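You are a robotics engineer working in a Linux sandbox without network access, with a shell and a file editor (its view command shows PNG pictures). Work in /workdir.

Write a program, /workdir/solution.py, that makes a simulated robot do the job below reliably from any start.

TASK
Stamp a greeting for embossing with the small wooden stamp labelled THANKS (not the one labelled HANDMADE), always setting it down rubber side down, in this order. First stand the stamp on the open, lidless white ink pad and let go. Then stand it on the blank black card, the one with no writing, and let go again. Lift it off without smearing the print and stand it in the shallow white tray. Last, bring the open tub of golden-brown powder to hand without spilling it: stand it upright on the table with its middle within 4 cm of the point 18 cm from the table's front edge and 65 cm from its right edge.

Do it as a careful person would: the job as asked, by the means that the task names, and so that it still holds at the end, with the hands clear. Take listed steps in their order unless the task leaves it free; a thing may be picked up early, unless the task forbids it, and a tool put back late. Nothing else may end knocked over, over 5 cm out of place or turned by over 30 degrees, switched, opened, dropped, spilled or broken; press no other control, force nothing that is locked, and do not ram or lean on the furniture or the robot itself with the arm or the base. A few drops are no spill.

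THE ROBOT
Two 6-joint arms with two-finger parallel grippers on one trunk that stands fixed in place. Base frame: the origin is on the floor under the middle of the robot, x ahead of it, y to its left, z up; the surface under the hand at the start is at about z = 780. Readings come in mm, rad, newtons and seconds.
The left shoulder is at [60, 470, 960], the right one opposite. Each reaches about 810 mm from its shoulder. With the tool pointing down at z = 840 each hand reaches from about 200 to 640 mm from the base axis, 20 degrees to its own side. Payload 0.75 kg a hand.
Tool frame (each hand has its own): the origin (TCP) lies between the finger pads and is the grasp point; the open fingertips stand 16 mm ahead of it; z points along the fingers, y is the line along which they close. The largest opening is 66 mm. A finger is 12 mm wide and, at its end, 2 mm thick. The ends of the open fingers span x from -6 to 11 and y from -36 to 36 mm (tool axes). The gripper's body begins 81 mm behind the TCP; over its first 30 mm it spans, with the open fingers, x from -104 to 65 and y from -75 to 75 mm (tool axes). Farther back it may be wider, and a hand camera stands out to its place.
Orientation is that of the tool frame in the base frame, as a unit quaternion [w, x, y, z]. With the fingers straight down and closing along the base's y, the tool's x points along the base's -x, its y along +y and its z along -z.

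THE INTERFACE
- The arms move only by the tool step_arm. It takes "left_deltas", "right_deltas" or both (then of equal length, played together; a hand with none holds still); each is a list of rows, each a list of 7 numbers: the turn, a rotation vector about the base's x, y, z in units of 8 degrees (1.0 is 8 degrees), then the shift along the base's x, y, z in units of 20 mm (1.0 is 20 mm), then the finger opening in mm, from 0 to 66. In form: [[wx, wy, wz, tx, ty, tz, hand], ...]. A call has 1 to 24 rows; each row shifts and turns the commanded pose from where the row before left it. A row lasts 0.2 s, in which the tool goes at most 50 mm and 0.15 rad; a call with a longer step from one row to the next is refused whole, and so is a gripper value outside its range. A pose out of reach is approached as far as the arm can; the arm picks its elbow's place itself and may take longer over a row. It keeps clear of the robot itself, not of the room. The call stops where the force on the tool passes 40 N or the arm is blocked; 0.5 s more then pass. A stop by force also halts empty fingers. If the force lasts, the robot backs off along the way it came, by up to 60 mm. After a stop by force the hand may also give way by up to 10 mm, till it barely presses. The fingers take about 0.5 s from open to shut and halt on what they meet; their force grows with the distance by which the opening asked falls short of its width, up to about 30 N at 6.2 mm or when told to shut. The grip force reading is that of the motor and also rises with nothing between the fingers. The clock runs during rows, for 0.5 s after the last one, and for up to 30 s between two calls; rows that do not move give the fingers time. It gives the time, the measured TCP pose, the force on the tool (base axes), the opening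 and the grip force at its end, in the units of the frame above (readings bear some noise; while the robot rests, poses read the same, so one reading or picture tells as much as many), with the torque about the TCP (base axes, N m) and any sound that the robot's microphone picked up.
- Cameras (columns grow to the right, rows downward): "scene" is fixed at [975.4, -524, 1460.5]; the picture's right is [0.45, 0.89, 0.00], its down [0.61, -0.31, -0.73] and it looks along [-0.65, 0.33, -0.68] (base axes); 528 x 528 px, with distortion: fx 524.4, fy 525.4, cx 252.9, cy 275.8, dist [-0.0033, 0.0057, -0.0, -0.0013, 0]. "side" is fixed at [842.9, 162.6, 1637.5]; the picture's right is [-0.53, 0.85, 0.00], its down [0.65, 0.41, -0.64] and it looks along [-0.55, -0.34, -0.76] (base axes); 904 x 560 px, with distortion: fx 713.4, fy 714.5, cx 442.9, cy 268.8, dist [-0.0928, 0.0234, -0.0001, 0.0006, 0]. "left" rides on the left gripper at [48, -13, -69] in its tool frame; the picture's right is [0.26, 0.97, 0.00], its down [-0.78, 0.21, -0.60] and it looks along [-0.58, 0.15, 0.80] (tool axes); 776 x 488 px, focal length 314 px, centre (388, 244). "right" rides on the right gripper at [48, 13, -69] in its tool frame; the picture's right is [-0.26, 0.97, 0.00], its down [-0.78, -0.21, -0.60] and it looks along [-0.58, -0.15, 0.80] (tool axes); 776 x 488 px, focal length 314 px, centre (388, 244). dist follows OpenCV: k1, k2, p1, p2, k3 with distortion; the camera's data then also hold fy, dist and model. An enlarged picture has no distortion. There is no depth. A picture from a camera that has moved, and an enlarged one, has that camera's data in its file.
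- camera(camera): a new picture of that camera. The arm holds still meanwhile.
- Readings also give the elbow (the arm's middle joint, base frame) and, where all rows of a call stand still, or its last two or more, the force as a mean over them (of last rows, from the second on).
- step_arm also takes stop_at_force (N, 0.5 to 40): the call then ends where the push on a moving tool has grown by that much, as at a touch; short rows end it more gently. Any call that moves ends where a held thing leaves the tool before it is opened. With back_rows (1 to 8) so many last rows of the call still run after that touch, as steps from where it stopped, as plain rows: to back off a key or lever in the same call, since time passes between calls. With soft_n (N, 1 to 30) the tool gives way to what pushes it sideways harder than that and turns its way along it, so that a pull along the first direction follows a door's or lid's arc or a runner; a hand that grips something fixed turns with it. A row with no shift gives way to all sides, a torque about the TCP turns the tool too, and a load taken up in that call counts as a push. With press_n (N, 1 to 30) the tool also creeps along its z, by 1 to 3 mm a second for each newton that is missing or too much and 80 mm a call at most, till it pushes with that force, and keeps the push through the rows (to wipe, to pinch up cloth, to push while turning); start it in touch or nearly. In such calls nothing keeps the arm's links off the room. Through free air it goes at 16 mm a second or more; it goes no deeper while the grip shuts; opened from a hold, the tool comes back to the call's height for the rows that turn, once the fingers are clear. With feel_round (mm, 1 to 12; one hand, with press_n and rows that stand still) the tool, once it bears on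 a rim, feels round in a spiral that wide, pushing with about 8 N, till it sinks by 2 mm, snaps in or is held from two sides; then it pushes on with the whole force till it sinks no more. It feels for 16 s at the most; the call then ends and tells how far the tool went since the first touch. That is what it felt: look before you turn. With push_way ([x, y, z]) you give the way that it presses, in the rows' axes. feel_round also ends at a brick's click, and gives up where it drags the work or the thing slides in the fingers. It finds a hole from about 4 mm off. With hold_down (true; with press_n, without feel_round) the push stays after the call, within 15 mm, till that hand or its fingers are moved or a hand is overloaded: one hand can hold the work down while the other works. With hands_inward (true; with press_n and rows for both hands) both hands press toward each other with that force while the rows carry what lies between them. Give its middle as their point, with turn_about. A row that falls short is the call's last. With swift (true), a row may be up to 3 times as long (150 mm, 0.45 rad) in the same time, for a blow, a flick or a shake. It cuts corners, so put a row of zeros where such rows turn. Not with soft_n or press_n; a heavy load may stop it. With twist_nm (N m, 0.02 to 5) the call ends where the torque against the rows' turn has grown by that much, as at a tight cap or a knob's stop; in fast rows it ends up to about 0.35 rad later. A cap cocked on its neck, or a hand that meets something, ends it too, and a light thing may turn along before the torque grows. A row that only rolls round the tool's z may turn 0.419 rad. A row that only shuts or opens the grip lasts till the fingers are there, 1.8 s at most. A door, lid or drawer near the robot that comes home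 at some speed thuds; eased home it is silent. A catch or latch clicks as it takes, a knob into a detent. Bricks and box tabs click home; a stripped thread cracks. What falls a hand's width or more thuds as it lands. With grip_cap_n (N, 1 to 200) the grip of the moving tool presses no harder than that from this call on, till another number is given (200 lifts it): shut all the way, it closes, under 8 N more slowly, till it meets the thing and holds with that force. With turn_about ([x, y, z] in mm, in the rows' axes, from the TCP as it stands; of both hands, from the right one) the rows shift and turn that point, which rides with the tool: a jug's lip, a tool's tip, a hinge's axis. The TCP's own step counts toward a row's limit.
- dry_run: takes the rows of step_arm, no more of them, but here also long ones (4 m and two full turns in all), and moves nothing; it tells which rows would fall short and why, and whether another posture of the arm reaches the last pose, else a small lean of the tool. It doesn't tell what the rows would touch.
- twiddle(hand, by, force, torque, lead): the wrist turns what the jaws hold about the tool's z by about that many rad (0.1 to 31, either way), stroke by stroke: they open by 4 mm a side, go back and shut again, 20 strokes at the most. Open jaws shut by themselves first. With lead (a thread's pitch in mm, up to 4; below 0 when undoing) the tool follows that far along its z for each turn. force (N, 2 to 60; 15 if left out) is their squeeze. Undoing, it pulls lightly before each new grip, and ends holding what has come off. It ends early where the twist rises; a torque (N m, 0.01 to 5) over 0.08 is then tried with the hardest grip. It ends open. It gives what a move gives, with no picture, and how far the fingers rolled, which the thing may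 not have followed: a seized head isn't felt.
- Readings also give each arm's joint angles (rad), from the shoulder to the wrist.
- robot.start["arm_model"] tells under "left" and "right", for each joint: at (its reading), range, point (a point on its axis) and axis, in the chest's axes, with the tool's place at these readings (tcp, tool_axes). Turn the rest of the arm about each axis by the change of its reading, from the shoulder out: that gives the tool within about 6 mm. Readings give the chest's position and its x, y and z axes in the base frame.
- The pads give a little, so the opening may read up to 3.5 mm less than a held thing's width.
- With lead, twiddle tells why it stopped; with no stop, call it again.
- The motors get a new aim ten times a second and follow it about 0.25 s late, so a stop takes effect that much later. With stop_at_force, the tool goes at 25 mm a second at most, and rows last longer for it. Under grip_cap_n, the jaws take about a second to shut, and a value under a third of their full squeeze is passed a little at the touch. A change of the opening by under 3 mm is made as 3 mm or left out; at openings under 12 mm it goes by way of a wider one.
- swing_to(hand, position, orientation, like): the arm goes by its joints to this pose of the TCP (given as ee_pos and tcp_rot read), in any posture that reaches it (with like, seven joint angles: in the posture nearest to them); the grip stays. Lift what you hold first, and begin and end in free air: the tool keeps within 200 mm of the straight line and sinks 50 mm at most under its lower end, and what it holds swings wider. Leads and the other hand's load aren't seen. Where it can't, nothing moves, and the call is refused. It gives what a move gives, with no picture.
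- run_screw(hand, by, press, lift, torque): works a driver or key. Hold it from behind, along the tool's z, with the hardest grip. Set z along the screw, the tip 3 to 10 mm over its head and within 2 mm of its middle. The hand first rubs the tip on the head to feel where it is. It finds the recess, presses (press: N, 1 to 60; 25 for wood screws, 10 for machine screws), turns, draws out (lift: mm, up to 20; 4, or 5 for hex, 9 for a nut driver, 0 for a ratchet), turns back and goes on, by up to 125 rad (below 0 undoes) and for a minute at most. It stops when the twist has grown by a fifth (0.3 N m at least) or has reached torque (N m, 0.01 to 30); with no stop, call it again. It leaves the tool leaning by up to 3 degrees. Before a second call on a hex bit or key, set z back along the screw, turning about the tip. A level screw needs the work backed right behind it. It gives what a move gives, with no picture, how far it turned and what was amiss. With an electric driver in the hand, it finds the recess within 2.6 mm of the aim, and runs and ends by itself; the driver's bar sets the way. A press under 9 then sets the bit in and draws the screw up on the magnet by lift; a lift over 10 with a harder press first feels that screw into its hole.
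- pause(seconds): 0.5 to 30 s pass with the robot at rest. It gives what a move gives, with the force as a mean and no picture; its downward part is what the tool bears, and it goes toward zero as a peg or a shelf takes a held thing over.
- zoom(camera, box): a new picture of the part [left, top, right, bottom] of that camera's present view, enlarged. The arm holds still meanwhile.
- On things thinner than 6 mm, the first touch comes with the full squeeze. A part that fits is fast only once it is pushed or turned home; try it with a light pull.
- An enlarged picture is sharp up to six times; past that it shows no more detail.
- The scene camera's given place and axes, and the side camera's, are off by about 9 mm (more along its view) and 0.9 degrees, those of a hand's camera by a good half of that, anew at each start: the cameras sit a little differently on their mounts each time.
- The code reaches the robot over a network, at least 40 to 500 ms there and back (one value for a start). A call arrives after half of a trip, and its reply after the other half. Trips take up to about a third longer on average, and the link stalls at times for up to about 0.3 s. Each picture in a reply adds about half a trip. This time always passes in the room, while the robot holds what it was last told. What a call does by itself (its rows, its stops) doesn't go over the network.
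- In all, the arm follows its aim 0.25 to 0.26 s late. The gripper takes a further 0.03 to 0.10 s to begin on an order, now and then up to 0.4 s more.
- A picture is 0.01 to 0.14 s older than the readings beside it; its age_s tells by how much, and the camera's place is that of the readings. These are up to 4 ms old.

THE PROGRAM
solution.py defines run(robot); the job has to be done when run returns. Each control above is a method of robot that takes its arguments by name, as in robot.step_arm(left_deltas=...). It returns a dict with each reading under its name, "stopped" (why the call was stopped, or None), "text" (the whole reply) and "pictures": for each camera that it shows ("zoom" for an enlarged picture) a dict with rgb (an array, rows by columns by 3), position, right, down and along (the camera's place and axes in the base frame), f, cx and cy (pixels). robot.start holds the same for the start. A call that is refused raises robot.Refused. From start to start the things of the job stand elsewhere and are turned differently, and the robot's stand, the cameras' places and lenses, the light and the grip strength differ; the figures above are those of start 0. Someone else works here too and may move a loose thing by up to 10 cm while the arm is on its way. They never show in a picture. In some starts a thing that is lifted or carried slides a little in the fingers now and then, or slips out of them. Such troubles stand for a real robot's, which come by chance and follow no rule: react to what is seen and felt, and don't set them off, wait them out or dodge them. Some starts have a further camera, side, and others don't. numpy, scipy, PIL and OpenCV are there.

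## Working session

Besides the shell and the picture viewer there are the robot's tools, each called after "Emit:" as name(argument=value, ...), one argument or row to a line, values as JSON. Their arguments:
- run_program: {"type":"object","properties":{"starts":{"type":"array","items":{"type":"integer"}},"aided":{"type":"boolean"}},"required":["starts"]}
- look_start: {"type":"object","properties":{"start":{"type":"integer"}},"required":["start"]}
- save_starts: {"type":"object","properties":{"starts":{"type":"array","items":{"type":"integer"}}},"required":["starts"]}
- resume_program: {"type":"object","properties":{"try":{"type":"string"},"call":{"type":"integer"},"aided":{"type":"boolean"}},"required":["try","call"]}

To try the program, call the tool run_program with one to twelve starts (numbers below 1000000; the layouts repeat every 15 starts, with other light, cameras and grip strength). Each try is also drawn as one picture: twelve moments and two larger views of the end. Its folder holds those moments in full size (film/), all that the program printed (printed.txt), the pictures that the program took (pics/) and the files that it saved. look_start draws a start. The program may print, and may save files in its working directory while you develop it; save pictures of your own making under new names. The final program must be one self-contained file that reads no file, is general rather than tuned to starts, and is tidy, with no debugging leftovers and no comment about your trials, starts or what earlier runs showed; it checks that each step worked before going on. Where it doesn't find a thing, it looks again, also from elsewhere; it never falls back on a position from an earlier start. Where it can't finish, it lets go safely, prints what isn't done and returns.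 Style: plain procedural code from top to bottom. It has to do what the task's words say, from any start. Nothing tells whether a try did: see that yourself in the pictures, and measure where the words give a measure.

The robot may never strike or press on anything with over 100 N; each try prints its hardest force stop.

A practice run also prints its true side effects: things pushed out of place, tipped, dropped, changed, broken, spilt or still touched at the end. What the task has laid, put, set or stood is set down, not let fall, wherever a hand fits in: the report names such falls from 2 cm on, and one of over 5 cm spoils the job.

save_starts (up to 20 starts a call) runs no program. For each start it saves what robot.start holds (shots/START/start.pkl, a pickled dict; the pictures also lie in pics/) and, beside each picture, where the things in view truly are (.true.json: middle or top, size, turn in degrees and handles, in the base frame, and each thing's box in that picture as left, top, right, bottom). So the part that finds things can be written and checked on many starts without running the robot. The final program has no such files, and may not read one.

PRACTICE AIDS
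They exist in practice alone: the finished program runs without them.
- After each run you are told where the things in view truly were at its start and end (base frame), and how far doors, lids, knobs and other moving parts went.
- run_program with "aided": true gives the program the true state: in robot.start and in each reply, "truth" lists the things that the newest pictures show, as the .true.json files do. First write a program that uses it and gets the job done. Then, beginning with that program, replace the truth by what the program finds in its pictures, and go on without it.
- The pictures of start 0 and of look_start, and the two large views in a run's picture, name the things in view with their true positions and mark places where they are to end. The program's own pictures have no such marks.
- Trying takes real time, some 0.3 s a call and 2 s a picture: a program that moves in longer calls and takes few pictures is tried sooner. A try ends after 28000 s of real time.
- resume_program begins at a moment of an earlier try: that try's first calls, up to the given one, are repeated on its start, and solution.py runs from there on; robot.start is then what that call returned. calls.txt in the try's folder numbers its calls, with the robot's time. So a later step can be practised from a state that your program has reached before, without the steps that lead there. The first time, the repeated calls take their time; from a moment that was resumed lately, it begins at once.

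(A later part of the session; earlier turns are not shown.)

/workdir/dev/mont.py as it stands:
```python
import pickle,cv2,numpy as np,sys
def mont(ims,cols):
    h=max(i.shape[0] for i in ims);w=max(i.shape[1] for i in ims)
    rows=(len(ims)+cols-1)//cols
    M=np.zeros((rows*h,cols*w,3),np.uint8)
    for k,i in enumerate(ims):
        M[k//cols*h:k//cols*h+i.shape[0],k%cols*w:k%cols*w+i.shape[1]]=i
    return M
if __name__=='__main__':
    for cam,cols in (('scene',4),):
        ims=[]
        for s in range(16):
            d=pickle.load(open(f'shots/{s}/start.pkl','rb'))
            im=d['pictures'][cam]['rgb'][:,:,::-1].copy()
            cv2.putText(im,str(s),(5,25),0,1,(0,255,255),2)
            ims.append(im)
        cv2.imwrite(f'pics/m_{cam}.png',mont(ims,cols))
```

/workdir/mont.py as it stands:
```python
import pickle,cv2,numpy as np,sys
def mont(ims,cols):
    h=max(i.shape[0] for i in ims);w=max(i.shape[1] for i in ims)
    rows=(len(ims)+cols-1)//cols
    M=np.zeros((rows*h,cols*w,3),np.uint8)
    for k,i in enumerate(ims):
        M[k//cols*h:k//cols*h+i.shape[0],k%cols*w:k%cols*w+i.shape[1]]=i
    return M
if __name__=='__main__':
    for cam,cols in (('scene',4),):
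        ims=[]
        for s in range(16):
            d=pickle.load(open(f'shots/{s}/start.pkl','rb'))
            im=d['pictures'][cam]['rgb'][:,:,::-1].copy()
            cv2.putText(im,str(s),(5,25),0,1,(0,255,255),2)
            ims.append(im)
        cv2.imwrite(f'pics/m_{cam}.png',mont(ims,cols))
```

```bash
cd /workdir && cat src/c_cam.py src/d_see.py
```

```text
# ---------------------------------------------------------------- pictures and calibration

def snap(arm):
    """A view from the hand's camera."""
    picture = arm.robot.camera(camera=arm.side)["pictures"][arm.side]
    lens = np.array([[picture["f"], 0, picture["cx"] - 0.5], [0, picture["f"], picture["cy"] - 0.5], [0, 0, 1]])
    arm.q = joints(arm, compose(camera_pose(picture), inverse(arm.given_mount)))
    return SimpleNamespace(arm=arm, rgb=np.asarray(picture["rgb"], np.uint8), lens=lens, q=arm.q,
                           width=arm.width, load=arm.load)


def eye(view):
    return compose(true_pose(view.arm, view.q), view.arm.mount)


def project(lens, camera, points):
    local = (points - camera[0]) @ camera[1]
    return (local / np.maximum(local[..., 2:], 1.0)) @ lens[:2].T


def onto_level(lens, camera, pixels, z):
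    rays = np.c_[pixels, np.ones(len(pixels))] @ np.linalg.inv(lens).T @ camera[1].T
    return camera[0] + rays * ((z - camera[0][2]) / np.minimum(rays[:, 2:], -1e-3))


def free_part(view):
    """1 where a picture shows the room, 0 where the fingers or the stamp are in the way."""
    free = np.ones(view.rgb.shape[:2], np.float32)
    hulls = finger_hulls(view.width)
    if view.load is not None:
        hulls.append(placed(view.load, box_points(np.add(STAMP_SIZE, 4), (-STAMP_HEIGHT - 1, 1))))
    for hull in hulls:
        corners = project(view.lens, view.arm.mount, hull).clip(-20000, 20000)
        cv2.fillConvexPoly(free, cv2.convexHull(corners.round().astype(np.int32)), 0)
    return free


def flatten(view, image, corner, step, shape, slant=3.0):
    """An image of the view laid flat at the corner's height (columns along x, rows along y), and where it holds."""
    position, rotation = eye(view)
    warp = view.lens @ rotation.T @ np.c_[[step, 0, 0], [0, step, 0], corner - position]
    flags = cv2.INTER_LINEAR | cv2.WARP_INVERSE_MAP
    flat = cv2.warpPerspective(image, warp, shape[::-1], flags=flags)
    seen = cv2.warpPerspective(free_part(view), warp, shape[::-1], flags=flags) > 0.99
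    rows, columns = np.ogrid[:shape[0], :shape[1]]
    away = np.hypot(corner[0] + columns * step - position[0], corner[1] + rows * step - position[1])
    ahead = warp[2, 0] * columns + warp[2, 1] * rows + warp[2, 2] > 0
    return flat, seen & ahead & (away < slant * (position[2] - corner[2]))


def wood_colour(views):
    """The colour that most of the table shows in these views."""
    samples = []
    for view in views:
        flat, seen = flatten(view, view.rgb, np.array([300.0, -900.0, TABLE_Z]), 6.0, (240, 34), slant=1.5)
        samples.append(flat[seen].astype(float))
    samples = np.concatenate(samples)
    samples = samples[samples[:, 0] > 1.1 * samples[:, 2] + 3]
    return np.median(samples[samples[:, 0] > 0.6 * np.percentile(samples[:, 0], 80)], axis=0)


def tones(view):
    """Lightness, warmth and redness as against the table's wood (on a log scale), and overexposure."""
    smooth = cv2.GaussianBlur(view.rgb.astype(np.float32), (0, 0), 1.0)
    red, green, blue = cv2.split(np.log((smooth + 8) / (view.arm.wood + 8).astype(np.float32)))
    return np.dstack([green, red - blue, red - green, ramp(smooth[..., 0], 244, 252)])


def calibrate_mount(arm, views):
    """Fix the camera on its hand from the outline of the fingers. False if they are not made out."""
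    backdrop = np.sort([view.rgb[..., 0] for view in views], axis=0)[-2].astype(float)
    lens = views[0].lens
    edges = np.array([(FINGER_EDGES + [0, views[0].width / 2, 0]) * [1, sign, 1] for sign in (-1, 1)])

    def mount(x):
        return arm.given_mount[0] + x[:3], turn(x[3:]) @ arm.given_mount[1]

    def outline(x):
        ends = project(lens, mount(x), edges)
        normals = (ends[:, :, 1] - ends[:, :, 0])[..., ::-1] * [1, -1]
        outward = np.sum(normals * (ends.mean(axis=2) - ends.mean(axis=(1, 2))[:, None]), axis=2, keepdims=True)
        normals *= np.sign(outward) / np.linalg.norm(normals, axis=2, keepdims=True)
        shares = np.linspace(0, 1, 12)[:, None]
        points = ends[:, :, :1] * (1 - shares) + ends[:, :, 1:] * shares
        return points.reshape(-1, 2), np.repeat(normals.reshape(-1, 2), 12, axis=0)

    def misfit(x, found, good):
        points, normals = outline(x)
        return np.r_[np.sum((found - points) * normals, axis=1)[good], x[:3] / 50, x[3:] / (1.0 * DEG)]

    x = np.zeros(6)
    for span in (55, 35, 20, 10, 5, 4):
        points, normals = outline(x)
        steps = np.arange(span, -span, -0.25)
        line = points[:, None] + steps[:, None] * normals[:, None]
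        values = map_coordinates(backdrop, [line[..., 1], line[..., 0]], order=1, mode="nearest")
        light, dark = np.median(values[:, :6], axis=1), np.percentile(values, 15, axis=1)
        first = np.argmax(values < (light + dark)[:, None] / 2, axis=1)
        good = (first > 0) & (light > 1.6 * dark + 10)
        before, after = np.take_along_axis(values, np.c_[first - 1, first], axis=1).T
        depth = steps[first] + 0.25 * ((light + dark) / 2 - after) / np.maximum(before - after, 1e-3)
        found = points + depth[:, None] * normals
        x = least_squares(misfit, x, args=(found, good), loss="soft_l1", f_scale=span / 8, x_scale="jac").x
    if np.sum(np.abs(misfit(x, found, good)[:-6]) < 1.0) < 50:
        return False
    arm.mount = mount(x)
    return True


def grain_features(view):
    """Distinct spots of the table's wood: their pixels, rough places and descriptors."""
    position = eye(view)[0]
    step = np.clip((position[2] - TABLE_Z) / 300, 0.8, 1.1)
    corner, shape = np.array([170.0, position[1] - 380, TABLE_Z]), (int(760 / step), int(480 / step))
    flat, seen = flatten(view, tones(view), corner, step, shape, slant=1.7)
    light, warm = flat[..., 0], flat[..., 1]
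    weight = (seen & (light > -0.6) & (np.abs(cv2.GaussianBlur(warm, (0, 0), 3)) < 0.13)).astype(np.float32)
    mean = cv2.GaussianBlur(light * weight, (0, 0), 7) / (cv2.GaussianBlur(weight, (0, 0), 7) + 1e-6)
    grain = (light - mean) * weight
    grain /= np.sqrt(cv2.GaussianBlur(grain ** 2, (0, 0), 10) + 0.008 ** 2)
    grey = np.clip(128 + 45 * grain, 0, 255).astype(np.uint8)
    sift = cv2.SIFT_create(nfeatures=2500, contrastThreshold=0.01, edgeThreshold=20)
    spots = sift.detect(grey, cv2.erode(weight, np.ones((9, 9))).astype(np.uint8))
    spots = [cv2.KeyPoint(*spot.pt, spot.size, 0, 0, spot.octave) for spot in {s.pt: s for s in spots}.values()]
    if len(spots) < 30:
        return None
    spots, descriptors = sift.compute(grey, spots)
    places = corner + np.c_[[spot.pt for spot in spots], np.zeros(len(spots))] * step
    return project(view.lens, eye(view), places), places[:, :2].astype(np.float32), descriptors


def match_grain(a, b, radius):
    """The pixels of spots that two views share, or None."""
    unlike = (a[2] ** 2).sum(axis=1)[:, None] + (b[2] ** 2).sum(axis=1) - 2 * a[2] @ b[2].T
    apart = np.maximum(np.abs(a[1][:, :1] - b[1][:, 0]), np.abs(a[1][:, 1:] - b[1][:, 1]))
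    unlike[apart > radius] = np.inf
    best, second = np.partition(unlike, 1, axis=1)[:, :2].T
    mine = np.flatnonzero((best < 0.6 * second) & np.isfinite(second))
    theirs = unlike[mine].argmin(axis=1)
    if len(mine) < 12:
        return None
    agree = cv2.findHomography(a[1][mine], b[1][theirs], cv2.RANSAC, 2.0)[1]
    if agree is None or agree.sum() < 12:
        return None
    keep = np.flatnonzero(agree)
    keep = keep[::len(keep) // 60 + 1]
    return a[0][mine[keep]], b[0][theirs[keep]]


def calibrate_joints(arms, views, radius):
    """Fit the joints' offsets so that all views agree on the table top; gives the mismatch that is left."""
    features = [grain_features(view) for view in views]
    pairs = []
    for i, a in enumerate(features):
        for j, b in enumerate(features[:i]):
            if a and b and np.linalg.norm(a[1].mean(axis=0) - b[1].mean(axis=0)) < 380:
                shared = match_grain(a, b, radius)
                pairs += [(i, j, *shared)] if shared else []
    if any(sum(views[i].arm is arm for i, *_ in pairs) < 3 for arm in arms):
        return np.inf
    spread = np.tile([0.7 * DEG, 0.7 * DEG, 0.7 * DEG, 3 * DEG, 3 * DEG, 3 * DEG, 4, 4, 4], len(arms))

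    def mismatch(x):
        for arm, offsets in zip(arms, (x * spread).reshape(len(arms), -1)):
            arm.offsets = offsets
        cameras = [eye(view) for view in views]
        return np.concatenate([(onto_level(views[i].lens, cameras[i], mine, TABLE_Z)
                                - onto_level(views[j].lens, cameras[j], theirs, TABLE_Z))[:, :2].ravel()
                               for i, j, mine, theirs in pairs])

    x = np.concatenate([arm.offsets for arm in arms]) / spread
    for scale in (8.0, 2.0, 0.7):
        x = least_squares(lambda x: np.r_[mismatch(x), np.repeat(x / 4, 30)], x, loss="cauchy", f_scale=scale,
                          max_nfev=12).x
    return np.median(np.abs(mismatch(x)))


def use(arms, arm):
    """Get the other hand out of this one's way."""
    for other in arms:
        if other is not arm:
            park(other)


def survey(arms, round_number):
    """Views of the whole table from both hands; each round looks from slightly different places."""
    views = []
    for arm in arms:
        use(arms, arm)
        set_grip(arm, WIDE_OPEN)
        for x, y, z, heading, tilt in SURVEY[arm.side]:
            place = np.array([x, y, z]) + round_number * np.array([-15, -np.sign(y) * 15, -10])
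            pose = place, hand_rotation((heading + 12 * round_number) * DEG, tilt * DEG)
            if strain(arm, pose) < np.inf and travel(arm, pose):
                views.append(snap(arm))
    return views


def calibrate(arms, views):
    """Calibrate cameras and joints on the views of a survey. False if they do not come to agree."""
    for arm in arms:
        own = [view for view in views if view.arm is arm]
        if len(own) < 4 or not calibrate_mount(arm, own):
            return False
        arm.wood = wood_colour(own)
    calibrate_joints(arms, views, 70)
    return calibrate_joints(arms, views, 15) < 1.5


# ---------------------------------------------------------------- finding things

def colour_share(colour, tone):
    """How well these tones match a colour, from 0 to 1."""
    light, warm, red, burnt = cv2.split(tone)
    if colour.startswith("not "):
        return 1 - colour_share(colour[4:], tone)
    if colour == "black":
        return ramp(light, -0.8, -1.1) * ramp(red, 0.25, 0.1)
    if colour == "wood":
        return ramp(np.abs(warm - 0.03), 0.18, 0.12) * ramp(light, -0.55, -0.3)
    if colour == "table":
        return ramp(np.abs(warm), 0.14, 0.06) * ramp(light, -0.45, -0.15)
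    if colour == "powder":
        return ramp(warm, 0.04, 0.11) * ramp(red, 0.3, 0.2) * ramp(light, -0.15, -0.3) * ramp(light, -1.3, -1.0)
    if colour == "red":
        return ramp(red, 0.2, 0.4)
    white = ramp(warm, -0.09, -0.17) * ramp(light, -0.8, -0.55)
    if colour == "blank":
        return white * ramp(cv2.dilate(light, np.ones((5, 5))) - light, 0.25, 0.12)
    return white * (ramp(warm, -0.24, -0.29) * (1 - burnt) if colour == "cool" else 1)


def chart(views, colours, corner, step, shape):
    """Maps of colours as seen from above, merged over the views, and where they hold."""
    sums, weights = np.zeros((len(colours), *shape), np.float32), np.zeros(shape, np.float32)
    rows, columns = np.ogrid[:shape[0], :shape[1]]
    for view in views:
        flat, seen = flatten(view, tones(view), corner, step, shape, slant=2.0)
        x, y, z = corner - eye(view)[0]
        weight = seen * (z ** 2 / (z ** 2 + (x + step * columns) ** 2 + (y + step * rows) ** 2)) ** 3
        sums += [weight * colour_share(colour, flat) for colour in colours]
        weights += weight
    return sums / np.maximum(weights, 1e-6), (weights > 0).astype(np.float32)


def best_place(name, views, near, radius):
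    """The place about a point that looks most like a thing: its pose, how well it fits and how much of it shows."""
    height, zones = LOOKS[name]
    step = 2.0
    half = int(np.hypot(*np.max([zone[2] for zone in zones], axis=0)) / 2 / step) + 1
    inner = (np.broadcast_to(radius, 2) / step).astype(int)
    corner = np.r_[near[:2] - (inner + half) * step, TABLE_Z + height]
    maps, seen = chart(views, [zone[0] for zone in zones], corner, step, tuple(2 * (inner + half)[::-1] + 1))
    maps = [(shares - zone[1]) / (1 - zone[1]) * seen for shares, zone in zip(maps, zones)]
    y, x = np.mgrid[-half:half + 1, -half:half + 1] * step

    def stencils(angle):
        u, v = x * np.cos(angle) + y * np.sin(angle), y * np.cos(angle) - x * np.sin(angle)
        for _, _, outline, hole in zones:
            zone = ramp(outline_distance(u, v, outline, outline[1] / 10), 1, -1)
            zone *= ramp(outline_distance(u, v, hole, hole[1] / 10), -1, 1) if hole else 1
            yield (zone / zone.sum()).astype(np.float32)

    def score(layers, angle, window=np.s_[:, :]):
        parts = [cv2.matchTemplate(layer[window], stencil, cv2.TM_CCORR) for layer, stencil in zip(layers, stencils(angle))]
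        return np.prod(np.maximum(parts, 1e-3), axis=0) ** (1 / len(parts))

    angles = np.arange(0, 180, 7.5) * DEG
    scores = np.array([score(maps, angle) for angle in angles])
    k, row, column = np.unravel_index(scores.argmax(), scores.shape)
    row, column = max(row - 2, 0), max(column - 2, 0)
    window = np.s_[row:row + 2 * half + 5, column:column + 2 * half + 5]
    angles = angles[k] + np.arange(-6, 7) * DEG
    scores = np.array([score(maps, angle, window) for angle in angles])
    k, down, across = np.unravel_index(scores.argmax(), scores.shape)
    shown = score([seen] * len(zones), angles[k], window)[down, across]
    place = corner[:2] + (np.array([column + across, row + down]) + half) * step
    return (np.r_[place, TABLE_Z + THINGS[name].top], about_z(angles[k])), scores.max() / shown, shown


def find_goal(views):
    """Where the tub is to stand, measured from the table's front and right edges; None if they are not seen."""
    step, shape, corner = 2.0, (600, 400), np.array([0.0, -1300.0, TABLE_Z])
    (table,), seen = chart(views, ["table"], corner, step, shape)
    rows, columns = np.nonzero(seen)
    places, values = corner[:2] + np.c_[columns, rows] * step, table[rows, columns]

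    def edge(chosen, angles):
        best = (0.0, None, None)
        for angle in angles:
            normal = np.array([np.cos(angle), np.sin(angle)])
            along = places[chosen] @ normal
            cells = ((along - along.min()) / step).astype(int)
            counts = np.convolve(np.bincount(cells), np.ones(5), "valid")
            means = np.convolve(np.bincount(cells, values[chosen]), np.ones(5), "valid") / np.maximum(counts, 1)
            rise = (means[5:] - means[:-5]) * ramp(np.minimum(counts[5:], counts[:-5]), 100, 350)
            if rise.max() > best[0]:
                best = rise.max(), normal, along.min() + (rise.argmax() + 5) * step
        return best

    rise, ahead, front = edge((places[:, 1] > -950) & (places[:, 0] < 450), np.arange(-15, 15.1, 0.5) * DEG)
    if rise < 0.3:
        return None
    depth = places @ ahead - front
    square = np.arctan2(ahead[1], ahead[0]) + np.arange(88, 92.1, 0.5) * DEG
    rise, leftward, right = edge((depth > 20) & (depth < 260) & (places[:, 1] < -600), square)
    if rise < 0.3:
        return None
    return np.r_[np.linalg.solve([ahead, leftward], [front + GOAL_FROM_FRONT, right + GOAL_FROM_RIGHT]), TABLE_Z]


def label_image(step, blur):
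    """The label's middle, 38 by 18 mm, ink as 1; columns along x, rows along y."""
    fine = np.zeros((180, 380), np.uint8)
    cv2.fillPoly(fine, [np.reshape(letter, (-1, 2)).astype(np.int32) * 2 + [379, 179] for letter in LETTERS], 255, shift=1)
    fine = cv2.GaussianBlur(fine.astype(np.float32) / 255, (0, 0), 10 * blur)
    return cv2.resize(fine, (round(38 / step), round(18 / step)), interpolation=cv2.INTER_AREA)


def ink_image(view, pose, blur):
    """How dark the picture is, smoothed over so many mm at the distance of a pose."""
    scale = view.lens[0, 0] / np.linalg.norm(pose[0] - eye(view)[0])
    return cv2.GaussianBlur(255 - view.rgb[..., 1].astype(np.float32), (0, 0), max(blur * scale, 0.3))


def match_label(view, pose, span=10):
    """The best match with THANKS within span of a pose, in its plane and at any turn: its likeness and pose."""
    template, ink = label_image(1.0, 0.7), ink_image(view, pose, 0.6)
    position, rotation = compose(inverse(eye(view)), pose)
    shape = np.array(template.shape[::-1]) + 2 * span
    best = -1.0, pose
    for angle in np.arange(0, 360, 7.5) * DEG:
        axes = (rotation @ about_z(angle))[:, :2]
        warp = view.lens @ np.c_[axes, position - axes @ (shape - 1) / 2]
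        flat = cv2.warpPerspective(ink, warp, tuple(shape), flags=cv2.INTER_LINEAR | cv2.WARP_INVERSE_MAP)
        _, likeness, _, shift = cv2.minMaxLoc(cv2.matchTemplate(flat, template, cv2.TM_CCOEFF_NORMED))
        if likeness > best[0]:
            best = likeness, compose(pose, (about_z(angle) @ [shift[0] - span, shift[1] - span, 0], about_z(angle)))
    return best


def fit_label(view, pose):
    """The stamp's exact pose from its label, starting near it: the likeness with THANKS and the pose."""
    camera, x = eye(view), np.zeros(6)
    rows, columns = np.mgrid[:45, :95].reshape(2, -1)
    points = np.c_[columns - 47, rows - 22, 0 * rows] * 0.4

    def moved(x):
        return compose(pose, (x[:3], turn(x[3:] * DEG)))

    def standard(values):
        return (values - values.mean()) / (values.std() + 1e-6)

    def misfit(x, ink, template):
        pixels = project(view.lens, camera, placed(moved(x), points))
        values = map_coordinates(ink, pixels.T[::-1], float, order=1, mode="nearest")
        return np.r_[standard(values) - template, x * [0, 0, 0.3, 0.1, 0.1, 0]]

    for blur in (1.0, 0.35):
        template = standard(label_image(0.4, blur).ravel())
        fit = least_squares(misfit, x, args=(ink_image(view, pose, blur), template), max_nfev=25)
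        x = fit.x
    return 1 - np.mean(fit.fun[:-6] ** 2) / 2, moved(x)


def find_stamp(views, near, radius):
    """The upright stamp about a point whose label is most like THANKS: the likeness and its pose."""
    best = 0.0, None
    reach = np.broadcast_to(radius, 2) + 30.0
    corner = np.r_[near[:2] - reach, near[2]]
    for view in views:
        flat, seen = flatten(view, tones(view), corner, 2.0, tuple(reach[::-1].astype(int)), slant=1.6)
        light = np.where(seen, flat[..., 0], 0)
        ink = cv2.morphologyEx(light, cv2.MORPH_BLACKHAT, np.ones((9, 9)))
        spots = cv2.GaussianBlur(np.minimum(ink, 0.8), (0, 0), 3)
        spots *= ramp(cv2.GaussianBlur(colour_share("wood", flat) * seen, (0, 0), 5), 0.2, 0.5)
        rows, columns = np.nonzero((spots == cv2.dilate(spots, np.ones((9, 9)))) & (spots > 0.1))
        for k in np.argsort(-spots[rows, columns])[:8]:
            likeness, pose = match_label(view, (corner + [2 * columns[k], 2 * rows[k], 0], np.eye(3)))
            if likeness > 0.7:
                best = max(best, fit_label(view, pose), key=lambda fit: fit[0])
    return best


def fit_rim(view, pose):
    """The tub's exact pose from the bright line of its rim, starting near it; None if the rim is not made out."""
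    step, half, span = 0.5, 124, 32
    y, x = np.mgrid[-half:half + 1, -half:half + 1] * step
    lines = {}
    for angle in heading_of(pose[1]) + np.arange(-8, 8.1, 1) * DEG:
        u, v = x * np.cos(angle) + y * np.sin(angle), y * np.cos(angle) - x * np.sin(angle)
        line = ramp(np.abs(outline_distance(u, v, TUB_RIM, TUB_CORNER)), 1.0, 0.2).astype(np.float32)
        lines[angle] = line / line.sum()
    scale = view.lens[0, 0] / np.linalg.norm(pose[0] - eye(view)[0])
    light = np.log(cv2.GaussianBlur(view.rgb[..., 2].astype(np.float32), (0, 0), 0.35 * scale) + 25)
    best = 0.12, None
    for z in TABLE_Z + TUB_HEIGHT + np.arange(-4, 13):
        flat, seen = flatten(view, light, np.r_[pose[0][:2] - (half + span) * step, z], step, (2 * (half + span) + 1,) * 2)
        ridges = np.minimum(cv2.morphologyEx(flat, cv2.MORPH_TOPHAT, np.ones((7, 7))) / 0.15, 1)
        ridges = cv2.GaussianBlur((ridges - 0.4) * seen, (0, 0), 0.8)
        for angle, line in lines.items():
            _, share, _, shift = cv2.minMaxLoc(cv2.matchTemplate(ridges, line, cv2.TM_CCORR))
            if share > best[0]:
                best = share, (np.r_[pose[0][:2] + (np.array(shift) - span) * step, z], about_z(angle))
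    dbg('rim', best[0], best[1] and best[1][0])  #D
    return best[1]


def levelled(pose):
    return pose[0], about_z(np.arctan2(pose[1][1, 0], pose[1][0, 0]))


def read_stamp(view, pose):
    """The stamp's exact pose if the view shows it close to this one, else None."""
    likeness, pose = fit_label(view, match_label(view, pose)[1])
    dbg('label', likeness, pose[0], heading_of(pose[1]) / DEG, lean_of(pose[1]) / DEG)  #D
    return pose if likeness > 0.9 else None


def find(name, views, near, radius):
    """A thing's pose if the views show it plainly about a point, else None."""
    if name == "stamp":
        likeness, pose = find_stamp(views, near, radius)
        dbg('find', name, likeness, pose and pose[0])  #D
        return levelled(pose) if likeness > 0.92 else None
    pose, fit, shown = best_place(name, views, near, radius)
    dbg('find', name, fit, shown, pose[0], heading_of(pose[1]) / DEG)  #D
    return pose if fit > 0.68 and shown > 0.55 else None
```

```bash
cd /workdir && cat src/e_act.py
```

```text
# ---------------------------------------------------------------- looking and planning

def seek(room, name, arms, beside=None):
    """Look for a thing about its last place, from ever further viewpoints. False if it is not found."""
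    near, views = room.places[name][0], []
    for shift in ((0, 0), (-70, 0), (70, 0), (0, -110), (0, 110), (-90, -110), (-90, 110), (100, -110), (100, 110)):
        options = [(*viewpoint(arm, near + [*shift, 0], 220), arm) for arm in arms]
        cost, pose, arm = min(options, key=lambda option: option[0] + gap(hand_pose(option[2]), (near, np.eye(3)))[0] / 300)
        if cost == np.inf:
            continue
        use(room.arms, arm)
        if not travel(arm, pose):
            continue
        if arm.load is None and arm.grip != WIDE_OPEN:
            set_grip(arm, WIDE_OPEN)
        views.append(snap(arm))
        if beside is not None:
            views[-1].load = compose(inverse(hand_pose(arm)), beside)
        found = find(name, views[-1:], near, 160) or (len(views) > 1 and find(name, views, near, 160))
        if found:
            room.places[name] = found
            if name == "tub":
                room.places[name] = fit_rim(views[-1], found) or found
            return True
    if any(arm.load is not None for arm in arms):
        return False
    found = find(name, survey(room.arms, 1), np.r_[WORK_MIDDLE, near[2]], WORK_SPAN)
    room.places[name] = found or room.places[name]
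    return found is not None


def clearance(room, points, names):
    """The least distance of these points from the named things."""
    least = np.inf
    for name in names:
        x, y, z = placed(inverse(room.places[name]), points).T
        least = min(least, np.maximum(outline_distance(x, y, THINGS[name].size, 10), z).min())
    return least


def effort(room, arm, pose, opening, others, lift=35):
    """The cost of working with the hand at a pose: the arm's strain and the nearness of other things."""
    cost = max(strain(arm, pose), strain(arm, raised(pose, lift)))
    if cost == np.inf:
        return cost
    free = clearance(room, placed(pose, np.vstack([*finger_hulls(opening), HAND_CORNERS])), others)
    return cost + 4 * ramp(free, 12, 2) if free > 1 else np.inf


def stamp_grasps():
    """Ways to hold the stamp by its sides: a penalty, the hand's pose in the stamp's axes, and the opening."""
    grasps = []
    for quarter, (penalty, opening) in enumerate(((0.0, 50.0), (1.5, WIDE_OPEN)) * 2):
        for tilt in (0, 8, 16, 22, 28, 33):
            rotation = hand_rotation(quarter * 90 * DEG, tilt * DEG)
            grasps.append((penalty + (tilt / 25) ** 2, (-15 * UP - rotation @ TIP, rotation), opening))
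    return grasps


def stamp_spots(room, name):
    """Poses in which the stamp stands well inside a thing, each with a penalty for its nearness to the edge."""
    thing, spots = THINGS[name], []
    corners = box_points(STAMP_SIZE, [0])
    shifts = [(x, y) for x in (0, -30, 30) for y in (0, -12, 12)] if name == "tray" else [(0, 0)]
    for x, y in shifts:
        for angle in np.arange(0, 360, 30 if name == "tray" else 10) * DEG:
            spot = np.array([x, y, thing.floor - thing.top + STAMP_HEIGHT]), about_z(angle)
            margin = -outline_distance(*placed(spot, corners).T[:2], thing.room).max()
            if margin > 3:
                spots.append((3 * ramp(margin, 16, 3) ** 2 + np.hypot(x, y) / 100, compose(room.places[name], spot)))
    return spots


def others_than(*names):
    return [name for name in ("pad", "tray", "tub") if name not in names]


def best_spot(room, arm, grasp, opening, name, spots, heading=None):
    """The easiest of these spots for a stamp that is held so: the cost and the spot."""
    best = np.inf, None
    for penalty, spot in spots:
        pose = compose(spot, grasp)
        penalty += 0 if heading is None else 0.3 * abs(heading_of(pose[1]) - heading)
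        if penalty < best[0]:
            best = min(best, (penalty + effort(room, arm, pose, opening, others_than(name)), spot), key=lambda o: o[0])
    return best


def spots_with_onward_cost(room, name):
    """The spots on a thing; those on the card also bear the cost of going on from there to the tray."""
    spots = stamp_spots(room, name)
    if name != "card":
        return spots
    in_tray = stamp_spots(room, "tray")
    onward = [(penalty + best_spot(room, arm, grasp, opening, "tray", in_tray)[0], arm, grasp, opening)
              for arm in room.arms for penalty, grasp, opening in stamp_grasps()]
    onward = [way for way in onward if way[0] < np.inf]
    return [(penalty + min([20] + [cost + effort(room, arm, compose(spot, grasp), opening, others_than())
                                   for cost, arm, grasp, opening in onward]), spot) for penalty, spot in spots]


def support_of(room, pose):
    """The thing that a stamp at this pose stands on with all four corners, or None."""
    for name in ("pad", "tray", "card"):
        x, y, _ = placed(compose(inverse(room.places[name]), pose), box_points(STAMP_SIZE, [0])).T
        level = TABLE_Z + THINGS[name].floor + STAMP_HEIGHT
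        if outline_distance(x, y, THINGS[name].room).max() < (12 if name == "tray" else 2) and abs(pose[0][2] - level) < 7:
            return name
    return None


def plan_stamp(room, name, spots):
    """The arm, grasp and opening with which the stamp gets most easily to one of these spots, or None."""
    stamp, best = room.places["stamp"], (np.inf, None)
    for arm in room.arms:
        for penalty, grasp, opening in stamp_grasps():
            pose = compose(stamp, grasp)
            cost = penalty + effort(room, arm, pose, opening, others_than(support_of(room, stamp)))
            if cost < best[0]:
                cost += best_spot(room, arm, grasp, opening, name, spots, heading_of(pose[1]))[0]
                best = min(best, (cost, (arm, grasp, opening)), key=lambda option: option[0])
    dbg('plan', name, best[0], best[1] and (best[1][0].side, heading_of(compose(stamp, best[1][1])[1]) / DEG, 180 - lean_of(best[1][1][1]) / DEG, best[1][2]))  #D
    return best[1]


# ---------------------------------------------------------------- handling

def carry(arm, pose, least_width, pace):
    """Take the load to a pose in short stages. False if the robot stopped or the fingers lost it."""
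    start = hand_pose(arm)
    distance, angle = gap(start, pose)
    stages = int(max(distance, angle * 150) / 90) + 1
    return all(glide(arm, between(arm, start, pose, (k + 1) / stages), pace) and arm.width > least_width
               for k in range(stages))


def touch_down(arm, pose):
    """Lower the load toward a pose until it bears. False if it bears well above that or not at all."""
    outward = (pose[0] - arm.shoulder) * [1, 1, 0]
    slant = outward * (arm.shoulder[2] - pose[0][2]) / (outward @ outward)
    if not settle(arm, (pose[0] + 7 * (UP + slant), pose[1]), pace=8):
        return False
    z = pose[0][2] - 1
    for _ in range(5):
        z = min(z, hand_pose(arm)[0][2]) - 4
        nod(arm, z)
        dbg('touch', hand_pose(arm)[0] - pose[0], 'short', hand_pose(arm)[0][2] - z)  #D
        if hand_pose(arm)[0][2] - z > 4.5:
            relax(arm)
            return hand_pose(arm)[0][2] - pose[0][2] < 5
    return False


def let_go(arm, opening, retreat=50):
    """Open the fingers gently, and draw them back along their length."""
    set_grip(arm, min(arm.width + 6, opening), opening)
    arm.load = None
    arm.robot.pause(seconds=1.0)
    glide(arm, backed(hand_pose(arm), retreat), 10)


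def grasp_stamp(room, arm, grasp, opening):
    """Close the fingers about the stamp, centred by its label so that they do not shift it."""
    use(room.arms, arm)
    start = backed(compose(room.places["stamp"], grasp), 60)
    if not travel(arm, start):
        return False
    set_grip(arm, opening)
    for step in range(14):
        stamp = read_stamp(snap(arm), room.places["stamp"])
        if stamp is None:
            return False
        room.places["stamp"] = levelled(stamp)
        here, wanted = hand_pose(arm), compose(room.places["stamp"], grasp)
        (along, across, ahead), rotation = compose(inverse(here), wanted)
        twist = abs(wrap(heading_of(wanted[1]) - heading_of(here[1])))
        dbg('centre', np.array([along, across, ahead]), twist / DEG)  #D
        slack = 1 + max(step - 7, 0) / 3
        if ahead > 32 or (ahead > 12 and max(abs(across), abs(along)) > 4):
            arrived = settle(arm, backed(wanted, 22), 3)
        elif max(abs(along), abs(ahead)) > 2.5 * slack or np.linalg.norm(turn_vector(rotation)) > 2 * DEG * slack:
            arrived = glide(arm, wanted, 8)
        elif abs(across) > 0.6 * slack or twist > 0.8 * DEG * slack:
            arrived = glide(arm, (here[0] + across * here[1][:, 1], about_z(heading_of(wanted[1]) - heading_of(here[1])) @ here[1]))
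        else:
            break
        if not arrived:
            return False
    else:
        return False
    width = STAMP_SIZE[0] if opening == WIDE_OPEN else STAMP_SIZE[1]
    relax(arm)
    set_grip(arm, width + 4, width, 0)
    dbg('closed', arm.width)  #D
    if abs(arm.width - width) > 5:
        return False
    arm.load = compose(inverse(hand_pose(arm)), room.places["stamp"])
    return True


def check_load(arm):
    """See how the stamp sits in the fingers; gives the view, or None if it is gone."""
    view = snap(arm)
    stamp = read_stamp(view, compose(hand_pose(arm), arm.load))
    if stamp is None or arm.width < 20:
        return None
    dbg('slid', compose(inverse(arm.load), compose(inverse(hand_pose(arm)), stamp))[0], turn_vector(arm.load[1].T @ hand_pose(arm)[1].T @ stamp[1]) / DEG, arm.width)  #D
    arm.load = view.load = compose(inverse(hand_pose(arm)), stamp)
    return view


def carry_stamp(room, arm, stamp):
    """Bring the held stamp to a pose, going over whatever lies between. False if that failed."""
    start = compose(hand_pose(arm), arm.load)
    way = np.linspace(start[0], stamp[0], 30) * [1, 1, 0]
    over = max([max(stamp[0][2], TABLE_Z + STAMP_HEIGHT + 20)]
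               + [room.places[name][0][2] + STAMP_HEIGHT + 15 for name in others_than() if clearance(room, way, [name]) < 45])
    stops = [raised(start, over - start[0][2]), raised(stamp, over - stamp[0][2]), stamp]
    for stop in stops:
        pose = compose(stop, inverse(arm.load))
        if gap(hand_pose(arm), pose)[0] > 5 and not carry(arm, pose, 20, 18):
            return False
    return True


def deliver_stamp(room, arm, opening, name, spots):
    """Lift the grasped stamp straight off, carry it over a thing and lower it till it bears there."""
    if not nod(arm, hand_pose(arm)[0][2] + 10):
        return False
    for _ in range(4):
        if check_load(arm) is None:
            return False
        spot = best_spot(room, arm, inverse(arm.load), opening, name, spots, heading_of(hand_pose(arm)[1]))[1]
        if spot is None:
            return False
        behind = 35 * about_z(heading_of(compose(spot, inverse(arm.load))[1]))[:, 0]
        views = []
        for place in (spot[0] - behind, spot[0]):
            views.append(carry_stamp(room, arm, (place + 28 * UP, spot[1])) and check_load(arm))
            if not views[-1]:
                return False
        _, fit, shown = best_place(name, views, room.places[name][0], 4)
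        dbg('still', name, fit, shown)  #D
        if fit > 0.7 and shown > 0.15:
            return touch_down(arm, compose(spot, inverse(arm.load))) and check_load(arm) is not None
        if not seek(room, name, [arm]):
            return False
        spots = spots_with_onward_cost(room, name)
    return False


def stand_stamp_on(room, name):
    """Stand the stamp on a thing and let go. True once it is seen standing there."""
    for _ in range(6):
        spots = spots_with_onward_cost(room, name)
        plan = plan_stamp(room, name, spots)
        if plan is None:
            return False
        arm, grasp, opening = plan
        origin = room.places["stamp"]
        if grasp_stamp(room, arm, grasp, opening):
            dbg_truth('grasped')  #D
            delivered = deliver_stamp(room, arm, opening, name, spots)
            dbg_truth('delivered %s' % delivered)  #D
            if not delivered and arm.width > 20 and carry_stamp(room, arm, raised(origin, 20)):
                touch_down(arm, compose(origin, inverse(arm.load)))
            room.places["stamp"] = levelled(compose(hand_pose(arm), arm.load))
        let_go(arm, opening)
        stamp = read_stamp(snap(arm), room.places["stamp"])
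        dbg_truth('released')  #D
        if stamp is not None and lean_of(stamp[1]) < 10 * DEG:
            room.places["stamp"] = levelled(stamp)
        elif not seek(room, "stamp", room.arms):
            return False
        if seek(room, name, room.arms, room.places["stamp"]) and support_of(room, room.places["stamp"]) == name:
            return True
    return False


def wall_grasp(end, shift, flip, tilt, lean):
    """The hand's pose in the tub's axes for a pinch on one of its short walls, the tips leaning inward."""
    rotation = about_y(end * lean) @ hand_rotation(flip * 90 * DEG, tilt)
    return np.array([end * (TUB_RIM[0] / 2 + 2), shift, -10.0]) - rotation @ TIP, rotation


def tub_outline(pose):
    """Points round the tub's body and clips at the height of its foot."""
    x, y = np.array([[55, 0], [52, 36], [55, 18], [28, 45], [28, 64], [0, 64]]).T
    return placed(pose, np.array([[a * u, b * v, -TUB_HEIGHT] for u, v in zip(x, y) for a in (-1, 1) for b in (-1, 1)]))


def plan_tub(room):
    """The easiest pinch and place for the tub: the arm, the grasp, the grasp that holds it level, and the place."""
    tub, places, best = room.places["tub"], [], (np.inf, None)
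    for dx, dy in [(0, 0)] + [(r * np.cos(a), r * np.sin(a)) for r in (12, 24) for a in np.arange(0, 360, 45) * DEG]:
        for angle in np.arange(-180, 180, 15) * DEG:
            place = room.goal + [dx, dy, TUB_HEIGHT], about_z(angle) @ tub[1]
            free = clearance(room, tub_outline(place), ["pad", "tray", "card"])
            if free > 3:
                places.append((np.hypot(dx, dy) / 8 + 0.5 * abs(angle) + 4 * ramp(free, 18, 3), place))
    places.sort(key=lambda option: option[0])
    ways = [(end, shift, flip, tilt * DEG, lean * DEG) for end in (-1, 1) for flip in (-1, 1) for shift in (0, -12, 12)
            for tilt in (0, 10, 20, 28, 35) for lean in (5, 12, 18, 24)]
    for arm in room.arms:
        for way in ways:
            grasp, level = wall_grasp(*way), wall_grasp(*way[:4], 5 * DEG)
            cost = abs(way[1]) / 15 + (way[3] / (25 * DEG)) ** 2 + (way[4] / (14 * DEG)) ** 2
            cost += effort(room, arm, compose(tub, grasp), 28, ["pad", "tray"], 25)
            for penalty, place in places:
                if cost + penalty >= best[0]:
                    break
                total = cost + penalty + effort(room, arm, compose(place, level), 28, ["pad", "tray"], 25)
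                if total < best[0]:
                    best, chosen = (total, (arm, grasp, level, place)), way
    dbg('plan tub', best[0], best[1] and (best[1][0].side, chosen, best[1][3][0] - room.goal, heading_of(best[1][3][1]) / DEG))  #D
    return best[1]


def pinch_tub(room, arm, grasp):
    """Close the fingers on the tub's wall, aimed by its rim."""
    use(room.arms, arm)
    if not travel(arm, backed(compose(room.places["tub"], grasp), 60)):
        return False
    set_grip(arm, 28)
    for distance in (22, 0):
        tub = fit_rim(snap(arm), room.places["tub"])
        if tub is None:
            return False
        room.places["tub"] = tub
        if not settle(arm, backed(compose(tub, grasp), distance), 2 + distance / 20):
            return False
    set_grip(arm, 13, 7, 0)
    dbg('pinched', arm.width)  #D
    return 1.2 < arm.width < 13


def deliver_tub(room, arm, grasp, level, place):
    """Lift the pinched tub a little, carry it level to its place and lower it till it bears."""
    tub = room.places["tub"]
    way = np.concatenate([tub_outline((spot, tub[1])) for spot in np.linspace(tub[0], place[0], 12)])
    over = max([tub[0][2] + 18] + [room.places[name][0][2] + TUB_HEIGHT + 16 for name in ("pad", "tray")
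                                   if clearance(room, way, [name]) < 25])
    stops = [compose(raised(tub, over - tub[0][2]), grasp), compose(raised(place, over - place[0][2]), level)]
    for stop in stops:
        if not carry(arm, stop, 1.0, 10):
            return False
        dbg_truth('tub stop', arm)  #D
    return touch_down(arm, compose(place, level))


def tub_at_goal(room):
    return np.linalg.norm((room.places["tub"][0] - room.goal)[:2]) < GOAL_RADIUS - 10


def fetch_tub(room):
    """Stand the tub at the goal. True once it is seen standing there."""
    for _ in range(7):
        if not seek(room, "tub", room.arms):
            return False
        if tub_at_goal(room):
            return True
        plan = plan_tub(room)
        if plan is None:
            return False
        arm, grasp, level, place = plan
        if pinch_tub(room, arm, grasp):
            dbg_truth('pinched', arm)  #D
            delivered = deliver_tub(room, arm, grasp, level, place)
            dbg_truth('tub delivered %s' % delivered, arm)  #D
            room.places["tub"] = levelled(compose(hand_pose(arm), inverse(level)))
        let_go(arm, 28)
    return False


def take_stock(arms):
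    """Survey the table: the room with the places of the five things and of the goal, or None."""
    for round_number in range(3):
        views = survey(arms, round_number)
        if not calibrate(arms, views):
            continue
        dbg_cal(arms)  #D
        places = {name: find(name, views, np.r_[WORK_MIDDLE, TABLE_Z + THINGS[name].top], WORK_SPAN) for name in THINGS}
        goal = find_goal(views)
        dbg('goal', goal)  #D
        if goal is not None and all(places.values()):
            return SimpleNamespace(arms=arms, places=places, goal=goal)
    return None


def do_job(arms):
    """Take the steps in their order; gives what is left undone, or None."""
    room = take_stock(arms)
    if room is None:
        return "nothing is done: the things or the table's edges were not found"
    for name in ("pad", "card", "tray"):
        if not stand_stamp_on(room, name):
            return "the stamp did not get onto the %s, and the later steps are left out" % name
    if not fetch_tub(room):
        return "the tub of powder is not at its place"
    return None


def run(robot):
    arms = [new_arm(robot, "right"), new_arm(robot, "left")]
    undone = do_job(arms)
    for arm in arms:
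        park(arm)
    print("Done." if undone is None else "Not done: %s." % undone)
```

```bash
cd /workdir && cat dev/wrap.py dev/lib.py dev/show.py dev/build.sh; ls runs; ls runs/008_start0
```

```text
# ---- development wrapper
import pickle as _pk, time as _tm, sys as _sys, traceback as _tb
_LOG=[]; _DBG=open('dbg.txt','w')
def dbg(*a):
    np.set_printoptions(suppress=True,precision=2,linewidth=200)
    print('[%d t=%.0f]'%(len(_LOG),_T[0]),*[round(float(x),3) if isinstance(x,(float,np.floating)) else x for x in a],file=_DBG,flush=True)
_T=[0.]; _TRUTH={}
class _Proxy:
    def __init__(s,r): s._r=r; s.start=r.start; s.Refused=r.Refused
    def __getattr__(s,n):
        f=getattr(s._r,n)
        def g(**k):
            r=f(**k); _T[0]=r.get('time',_T[0])
            for t in r.get('truth') or []:
                o=_TRUTH.get(t['name'],{})
                if 'centre' in o and np.linalg.norm(np.subtract(o['centre'],t['centre']))>8 and t['name'] not in('thanks wood stamp','left clip','right clip'): dbg('MOVED',t['name'],o['centre'],o.get('yaw'),t['centre'],t.get('yaw'))
                _TRUTH[t['name']]=t
            q={a:b for a,b in r.items() if a not in('pictures',)}
            q['pictures']={c:{a:b for a,b in p.items() if a!='rgb'} for c,p in (r.get('pictures') or {}).items()}
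            _LOG.append((n,k,q))
            if r.get('stopped'): dbg('STOPPED',r['stopped'])
            if 'sound' in r.get('text','') or 'hear' in r.get('text',''): dbg('SOUND',[l for l in r['text'].split('\n') if 'sound' in l or 'hear' in l])
            return r
        return g
def dbg_truth(tag,arm=None):
    if not _TRUTH: return dbg('#',tag)
    if arm is not None: snap(arm)
    out=[]
    for n in (('champagne powder tub','left clip','right clip') if arm else ('thanks wood stamp',)):
        t=_TRUTH.get(n,{}); out+=[t.get(k) for k in (('now',) if 'clip' in n else ('centre','yaw','tilt'))]
    dbg('#',tag,'TRUE',*out)
def dbg_cal(arms):
    for x in arms: dbg(x.side,x.offsets[:6]/DEG,x.offsets[6:],x.mount[0]-x.given_mount[0])
    _pk.dump([(x.offsets,x.mount,x.wood) for x in arms],open('cal.pkl','wb'))
_run=run
def run(robot):
    t0=_tm.time()
    for t in robot.start.get('truth') or []: _TRUTH[t['name']]=t
    try: _run(_Proxy(robot))
    finally:
        st=dict(robot.start); st['pictures']={c:{a:b for a,b in p.items() if a!='rgb'} for c,p in st['pictures'].items()}
        _pk.dump((st,_LOG),open('rec.pkl','wb')); dbg('real time',_tm.time()-t0,'cpu',_tm.process_time())
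import pickle,glob,cv2,numpy as np,types,sys,os
np.set_printoptions(suppress=True,precision=2,linewidth=200)
def load_src(files=None):
    m=types.ModuleType('sol'); src=''.join(open(f).read() for f in (files or sorted(glob.glob('/workdir/src/*.py'))))
    open('/tmp/sol_cat.py','w').write(src)
    exec(compile(src,'/tmp/sol_cat.py','exec'),m.__dict__); m.dbg=m.dbg_truth=m.dbg_cal=lambda *a:None; return m
def load_rec(run,pics=True):
    st,log=pickle.load(open(run+'/rec.pkl','rb'))
    if pics:
        rd=lambda f:cv2.imread(f)[:,:,::-1].copy()
        for c,p in st['pictures'].items(): p['rgb']=rd(f'{run}/pics/000_{c}.png')
        fs=[f for f in sorted(glob.glob(run+'/pics/*.png'),key=lambda f:int(os.path.basename(f).split('_')[0])) if not os.path.basename(f).startswith('000_')]
        k=0
        for n,kw,r in log:
            for c,p in r['pictures'].items(): p['rgb']=rd(fs[k]); p['file']=fs[k]; k+=1
    return st,log
class Done(Exception): pass
class Replay:
    Refused=RuntimeError
    def __init__(s,run): s.start,s.log=load_rec(run); s.i=0
    def __getattr__(s,n):
        def g(**k):
            if n=='step_arm' and s.i<len(s.log) and s.log[s.i][0]!=n: return s.last
            while s.i<len(s.log) and s.log[s.i][0]=='step_arm' and n!='step_arm': s.last=s.log[s.i][2]; s.i+=1
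            if s.i>=len(s.log) or s.log[s.i][0]!=n: raise Done(s.i)
            s.i+=1
            if n=='step_arm': s.last=s.log[s.i-1][2]
            return s.log[s.i-1][2]
        return g
def truth(st,log,upto=None):
    T={}
    for r in [st]+[l[2] for l in log[:upto]]:
        for t in r.get('truth') or []: T[t['name']]=t
    return T
# show.py run idx... : pictures by log index (nearest picture at or before)
import sys; sys.path.insert(0,'/workdir/dev')
from mont import *
from lib import *
run='/workdir/runs/'+sys.argv[1]; st,log=load_rec(run); ims=[]
for i in map(int,sys.argv[2:]):
    while not log[i-1][2]['pictures']: i-=1
    im=list(log[i-1][2]['pictures'].values())[0]['rgb'][:,:,::-1].copy(); cv2.putText(im,str(i),(5,25),0,.9,(0,255,255),2); ims.append(im)
cols=min(len(ims),3) if len(ims)!=4 else 2; M=mont(ims,cols); f=min(1,1700/M.shape[1])
cv2.imwrite('/workdir/pics/v.png',cv2.resize(M,None,fx=f,fy=f,interpolation=cv2.INTER_AREA))
#!/bin/bash
# dev build: sources with debug lines + wrapper
cd /workdir; cat src/*.py "$@" dev/wrap.py > solution.py; python3 -m pyflakes solution.py 2>/dev/null; python3 -c "import ast;ast.parse(open('/workdir/solution.py').read())"; wc -l solution.py
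002_start0
003_start1
003_start2
003_start3
003_start8
004_start0
005_start4
006_start1
006_start10
006_start14
006_start20
006_start21
006_start22
006_start9
007_start1
008_start0
008_start4
cal.pkl
calls.txt
dbg.txt
film
film.png
pics
printed.txt
rec.pkl
solution.py
```

```bash
cd /workdir && cat runs/008_start0/dbg.txt | tail -30; python3 dev/show.py 008_start0 62 64 66 68
```

```text
[203 t=301] label 0.976 [ 401.08 -373.65  805.7 ] -86.373 0.421
[203 t=301] centre [-0.32  0.52 -1.63] 0.487
[207 t=305] closed 26.9
[207 t=305] # grasped TRUE [402.0, -371.0, 793.0] -86.0 0
[209 t=306] label 0.963 [ 403.72 -373.01  814.47] -86.498 1.222
[209 t=306] slid [-0.29 -0.93  0.18] [-0.21 -1.16 -0.08] 26.9
[214 t=314] label 0.729 [ 287.58 -226.25  851.37] -71.398 55.128
[214 t=314] # delivered False TRUE [287.0, -224.0, 838.0] -61.0 1
[221 t=325] touch [-0.82  1.42 -0.17] short 4.834
[227 t=332] label 0.986 [ 400.31 -371.75  805.99] -86.598 0.316
[227 t=332] # released TRUE [402.0, -369.0, 793.0] -86.0 0
[231 t=338] find pad 0.972 1.0 [ 306. -258.  795.] 119.0
[231 t=338] plan pad 1.177 ('right', np.float64(-86.59822476542521), np.float64(0.0), 50.0)
[235 t=345] label 0.994 [ 400.46 -371.74  806.07] -86.654 0.356
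[235 t=345] centre [ 0.28 -1.28 60.39] 0.103
[237 t=347] label 0.98 [ 400.21 -372.06  805.55] -86.758 1.133
[237 t=347] centre [-1.61  0.28 22.66] 0.352
[239 t=349] label 0.978 [ 400.45 -371.88  805.99] -86.568 0.432
[239 t=349] centre [ 0.98 -0.35  1.2 ] 0.367
[243 t=353] closed 26.9
[243 t=353] # grasped TRUE [402.0, -369.0, 793.0] -87.0 0
[245 t=355] label 0.959 [ 403.46 -370.82  815.39] -87.15 1.261
[245 t=355] slid [-0.31 -0.03  0.07] [-0.47 -1.5  -0.57] 26.9
[250 t=362] label 0.738 [ 287.12 -227.9   852.18] -71.343 53.669
[250 t=362] # delivered False TRUE [287.0, -227.0, 837.0] -61.0 1
[257 t=373] touch [ 1.85 -0.48 -0.03] short 4.975
[263 t=380] label 0.991 [ 402.39 -372.97  806.15] -86.667 0.467
[263 t=380] # released TRUE [404.0, -371.0, 793.0] -86.0 0
[267 t=387] find pad 0.97 1.0 [ 304. -258.  795.] 119.0
[268 t=390] real time 693.901 cpu 45.648
```

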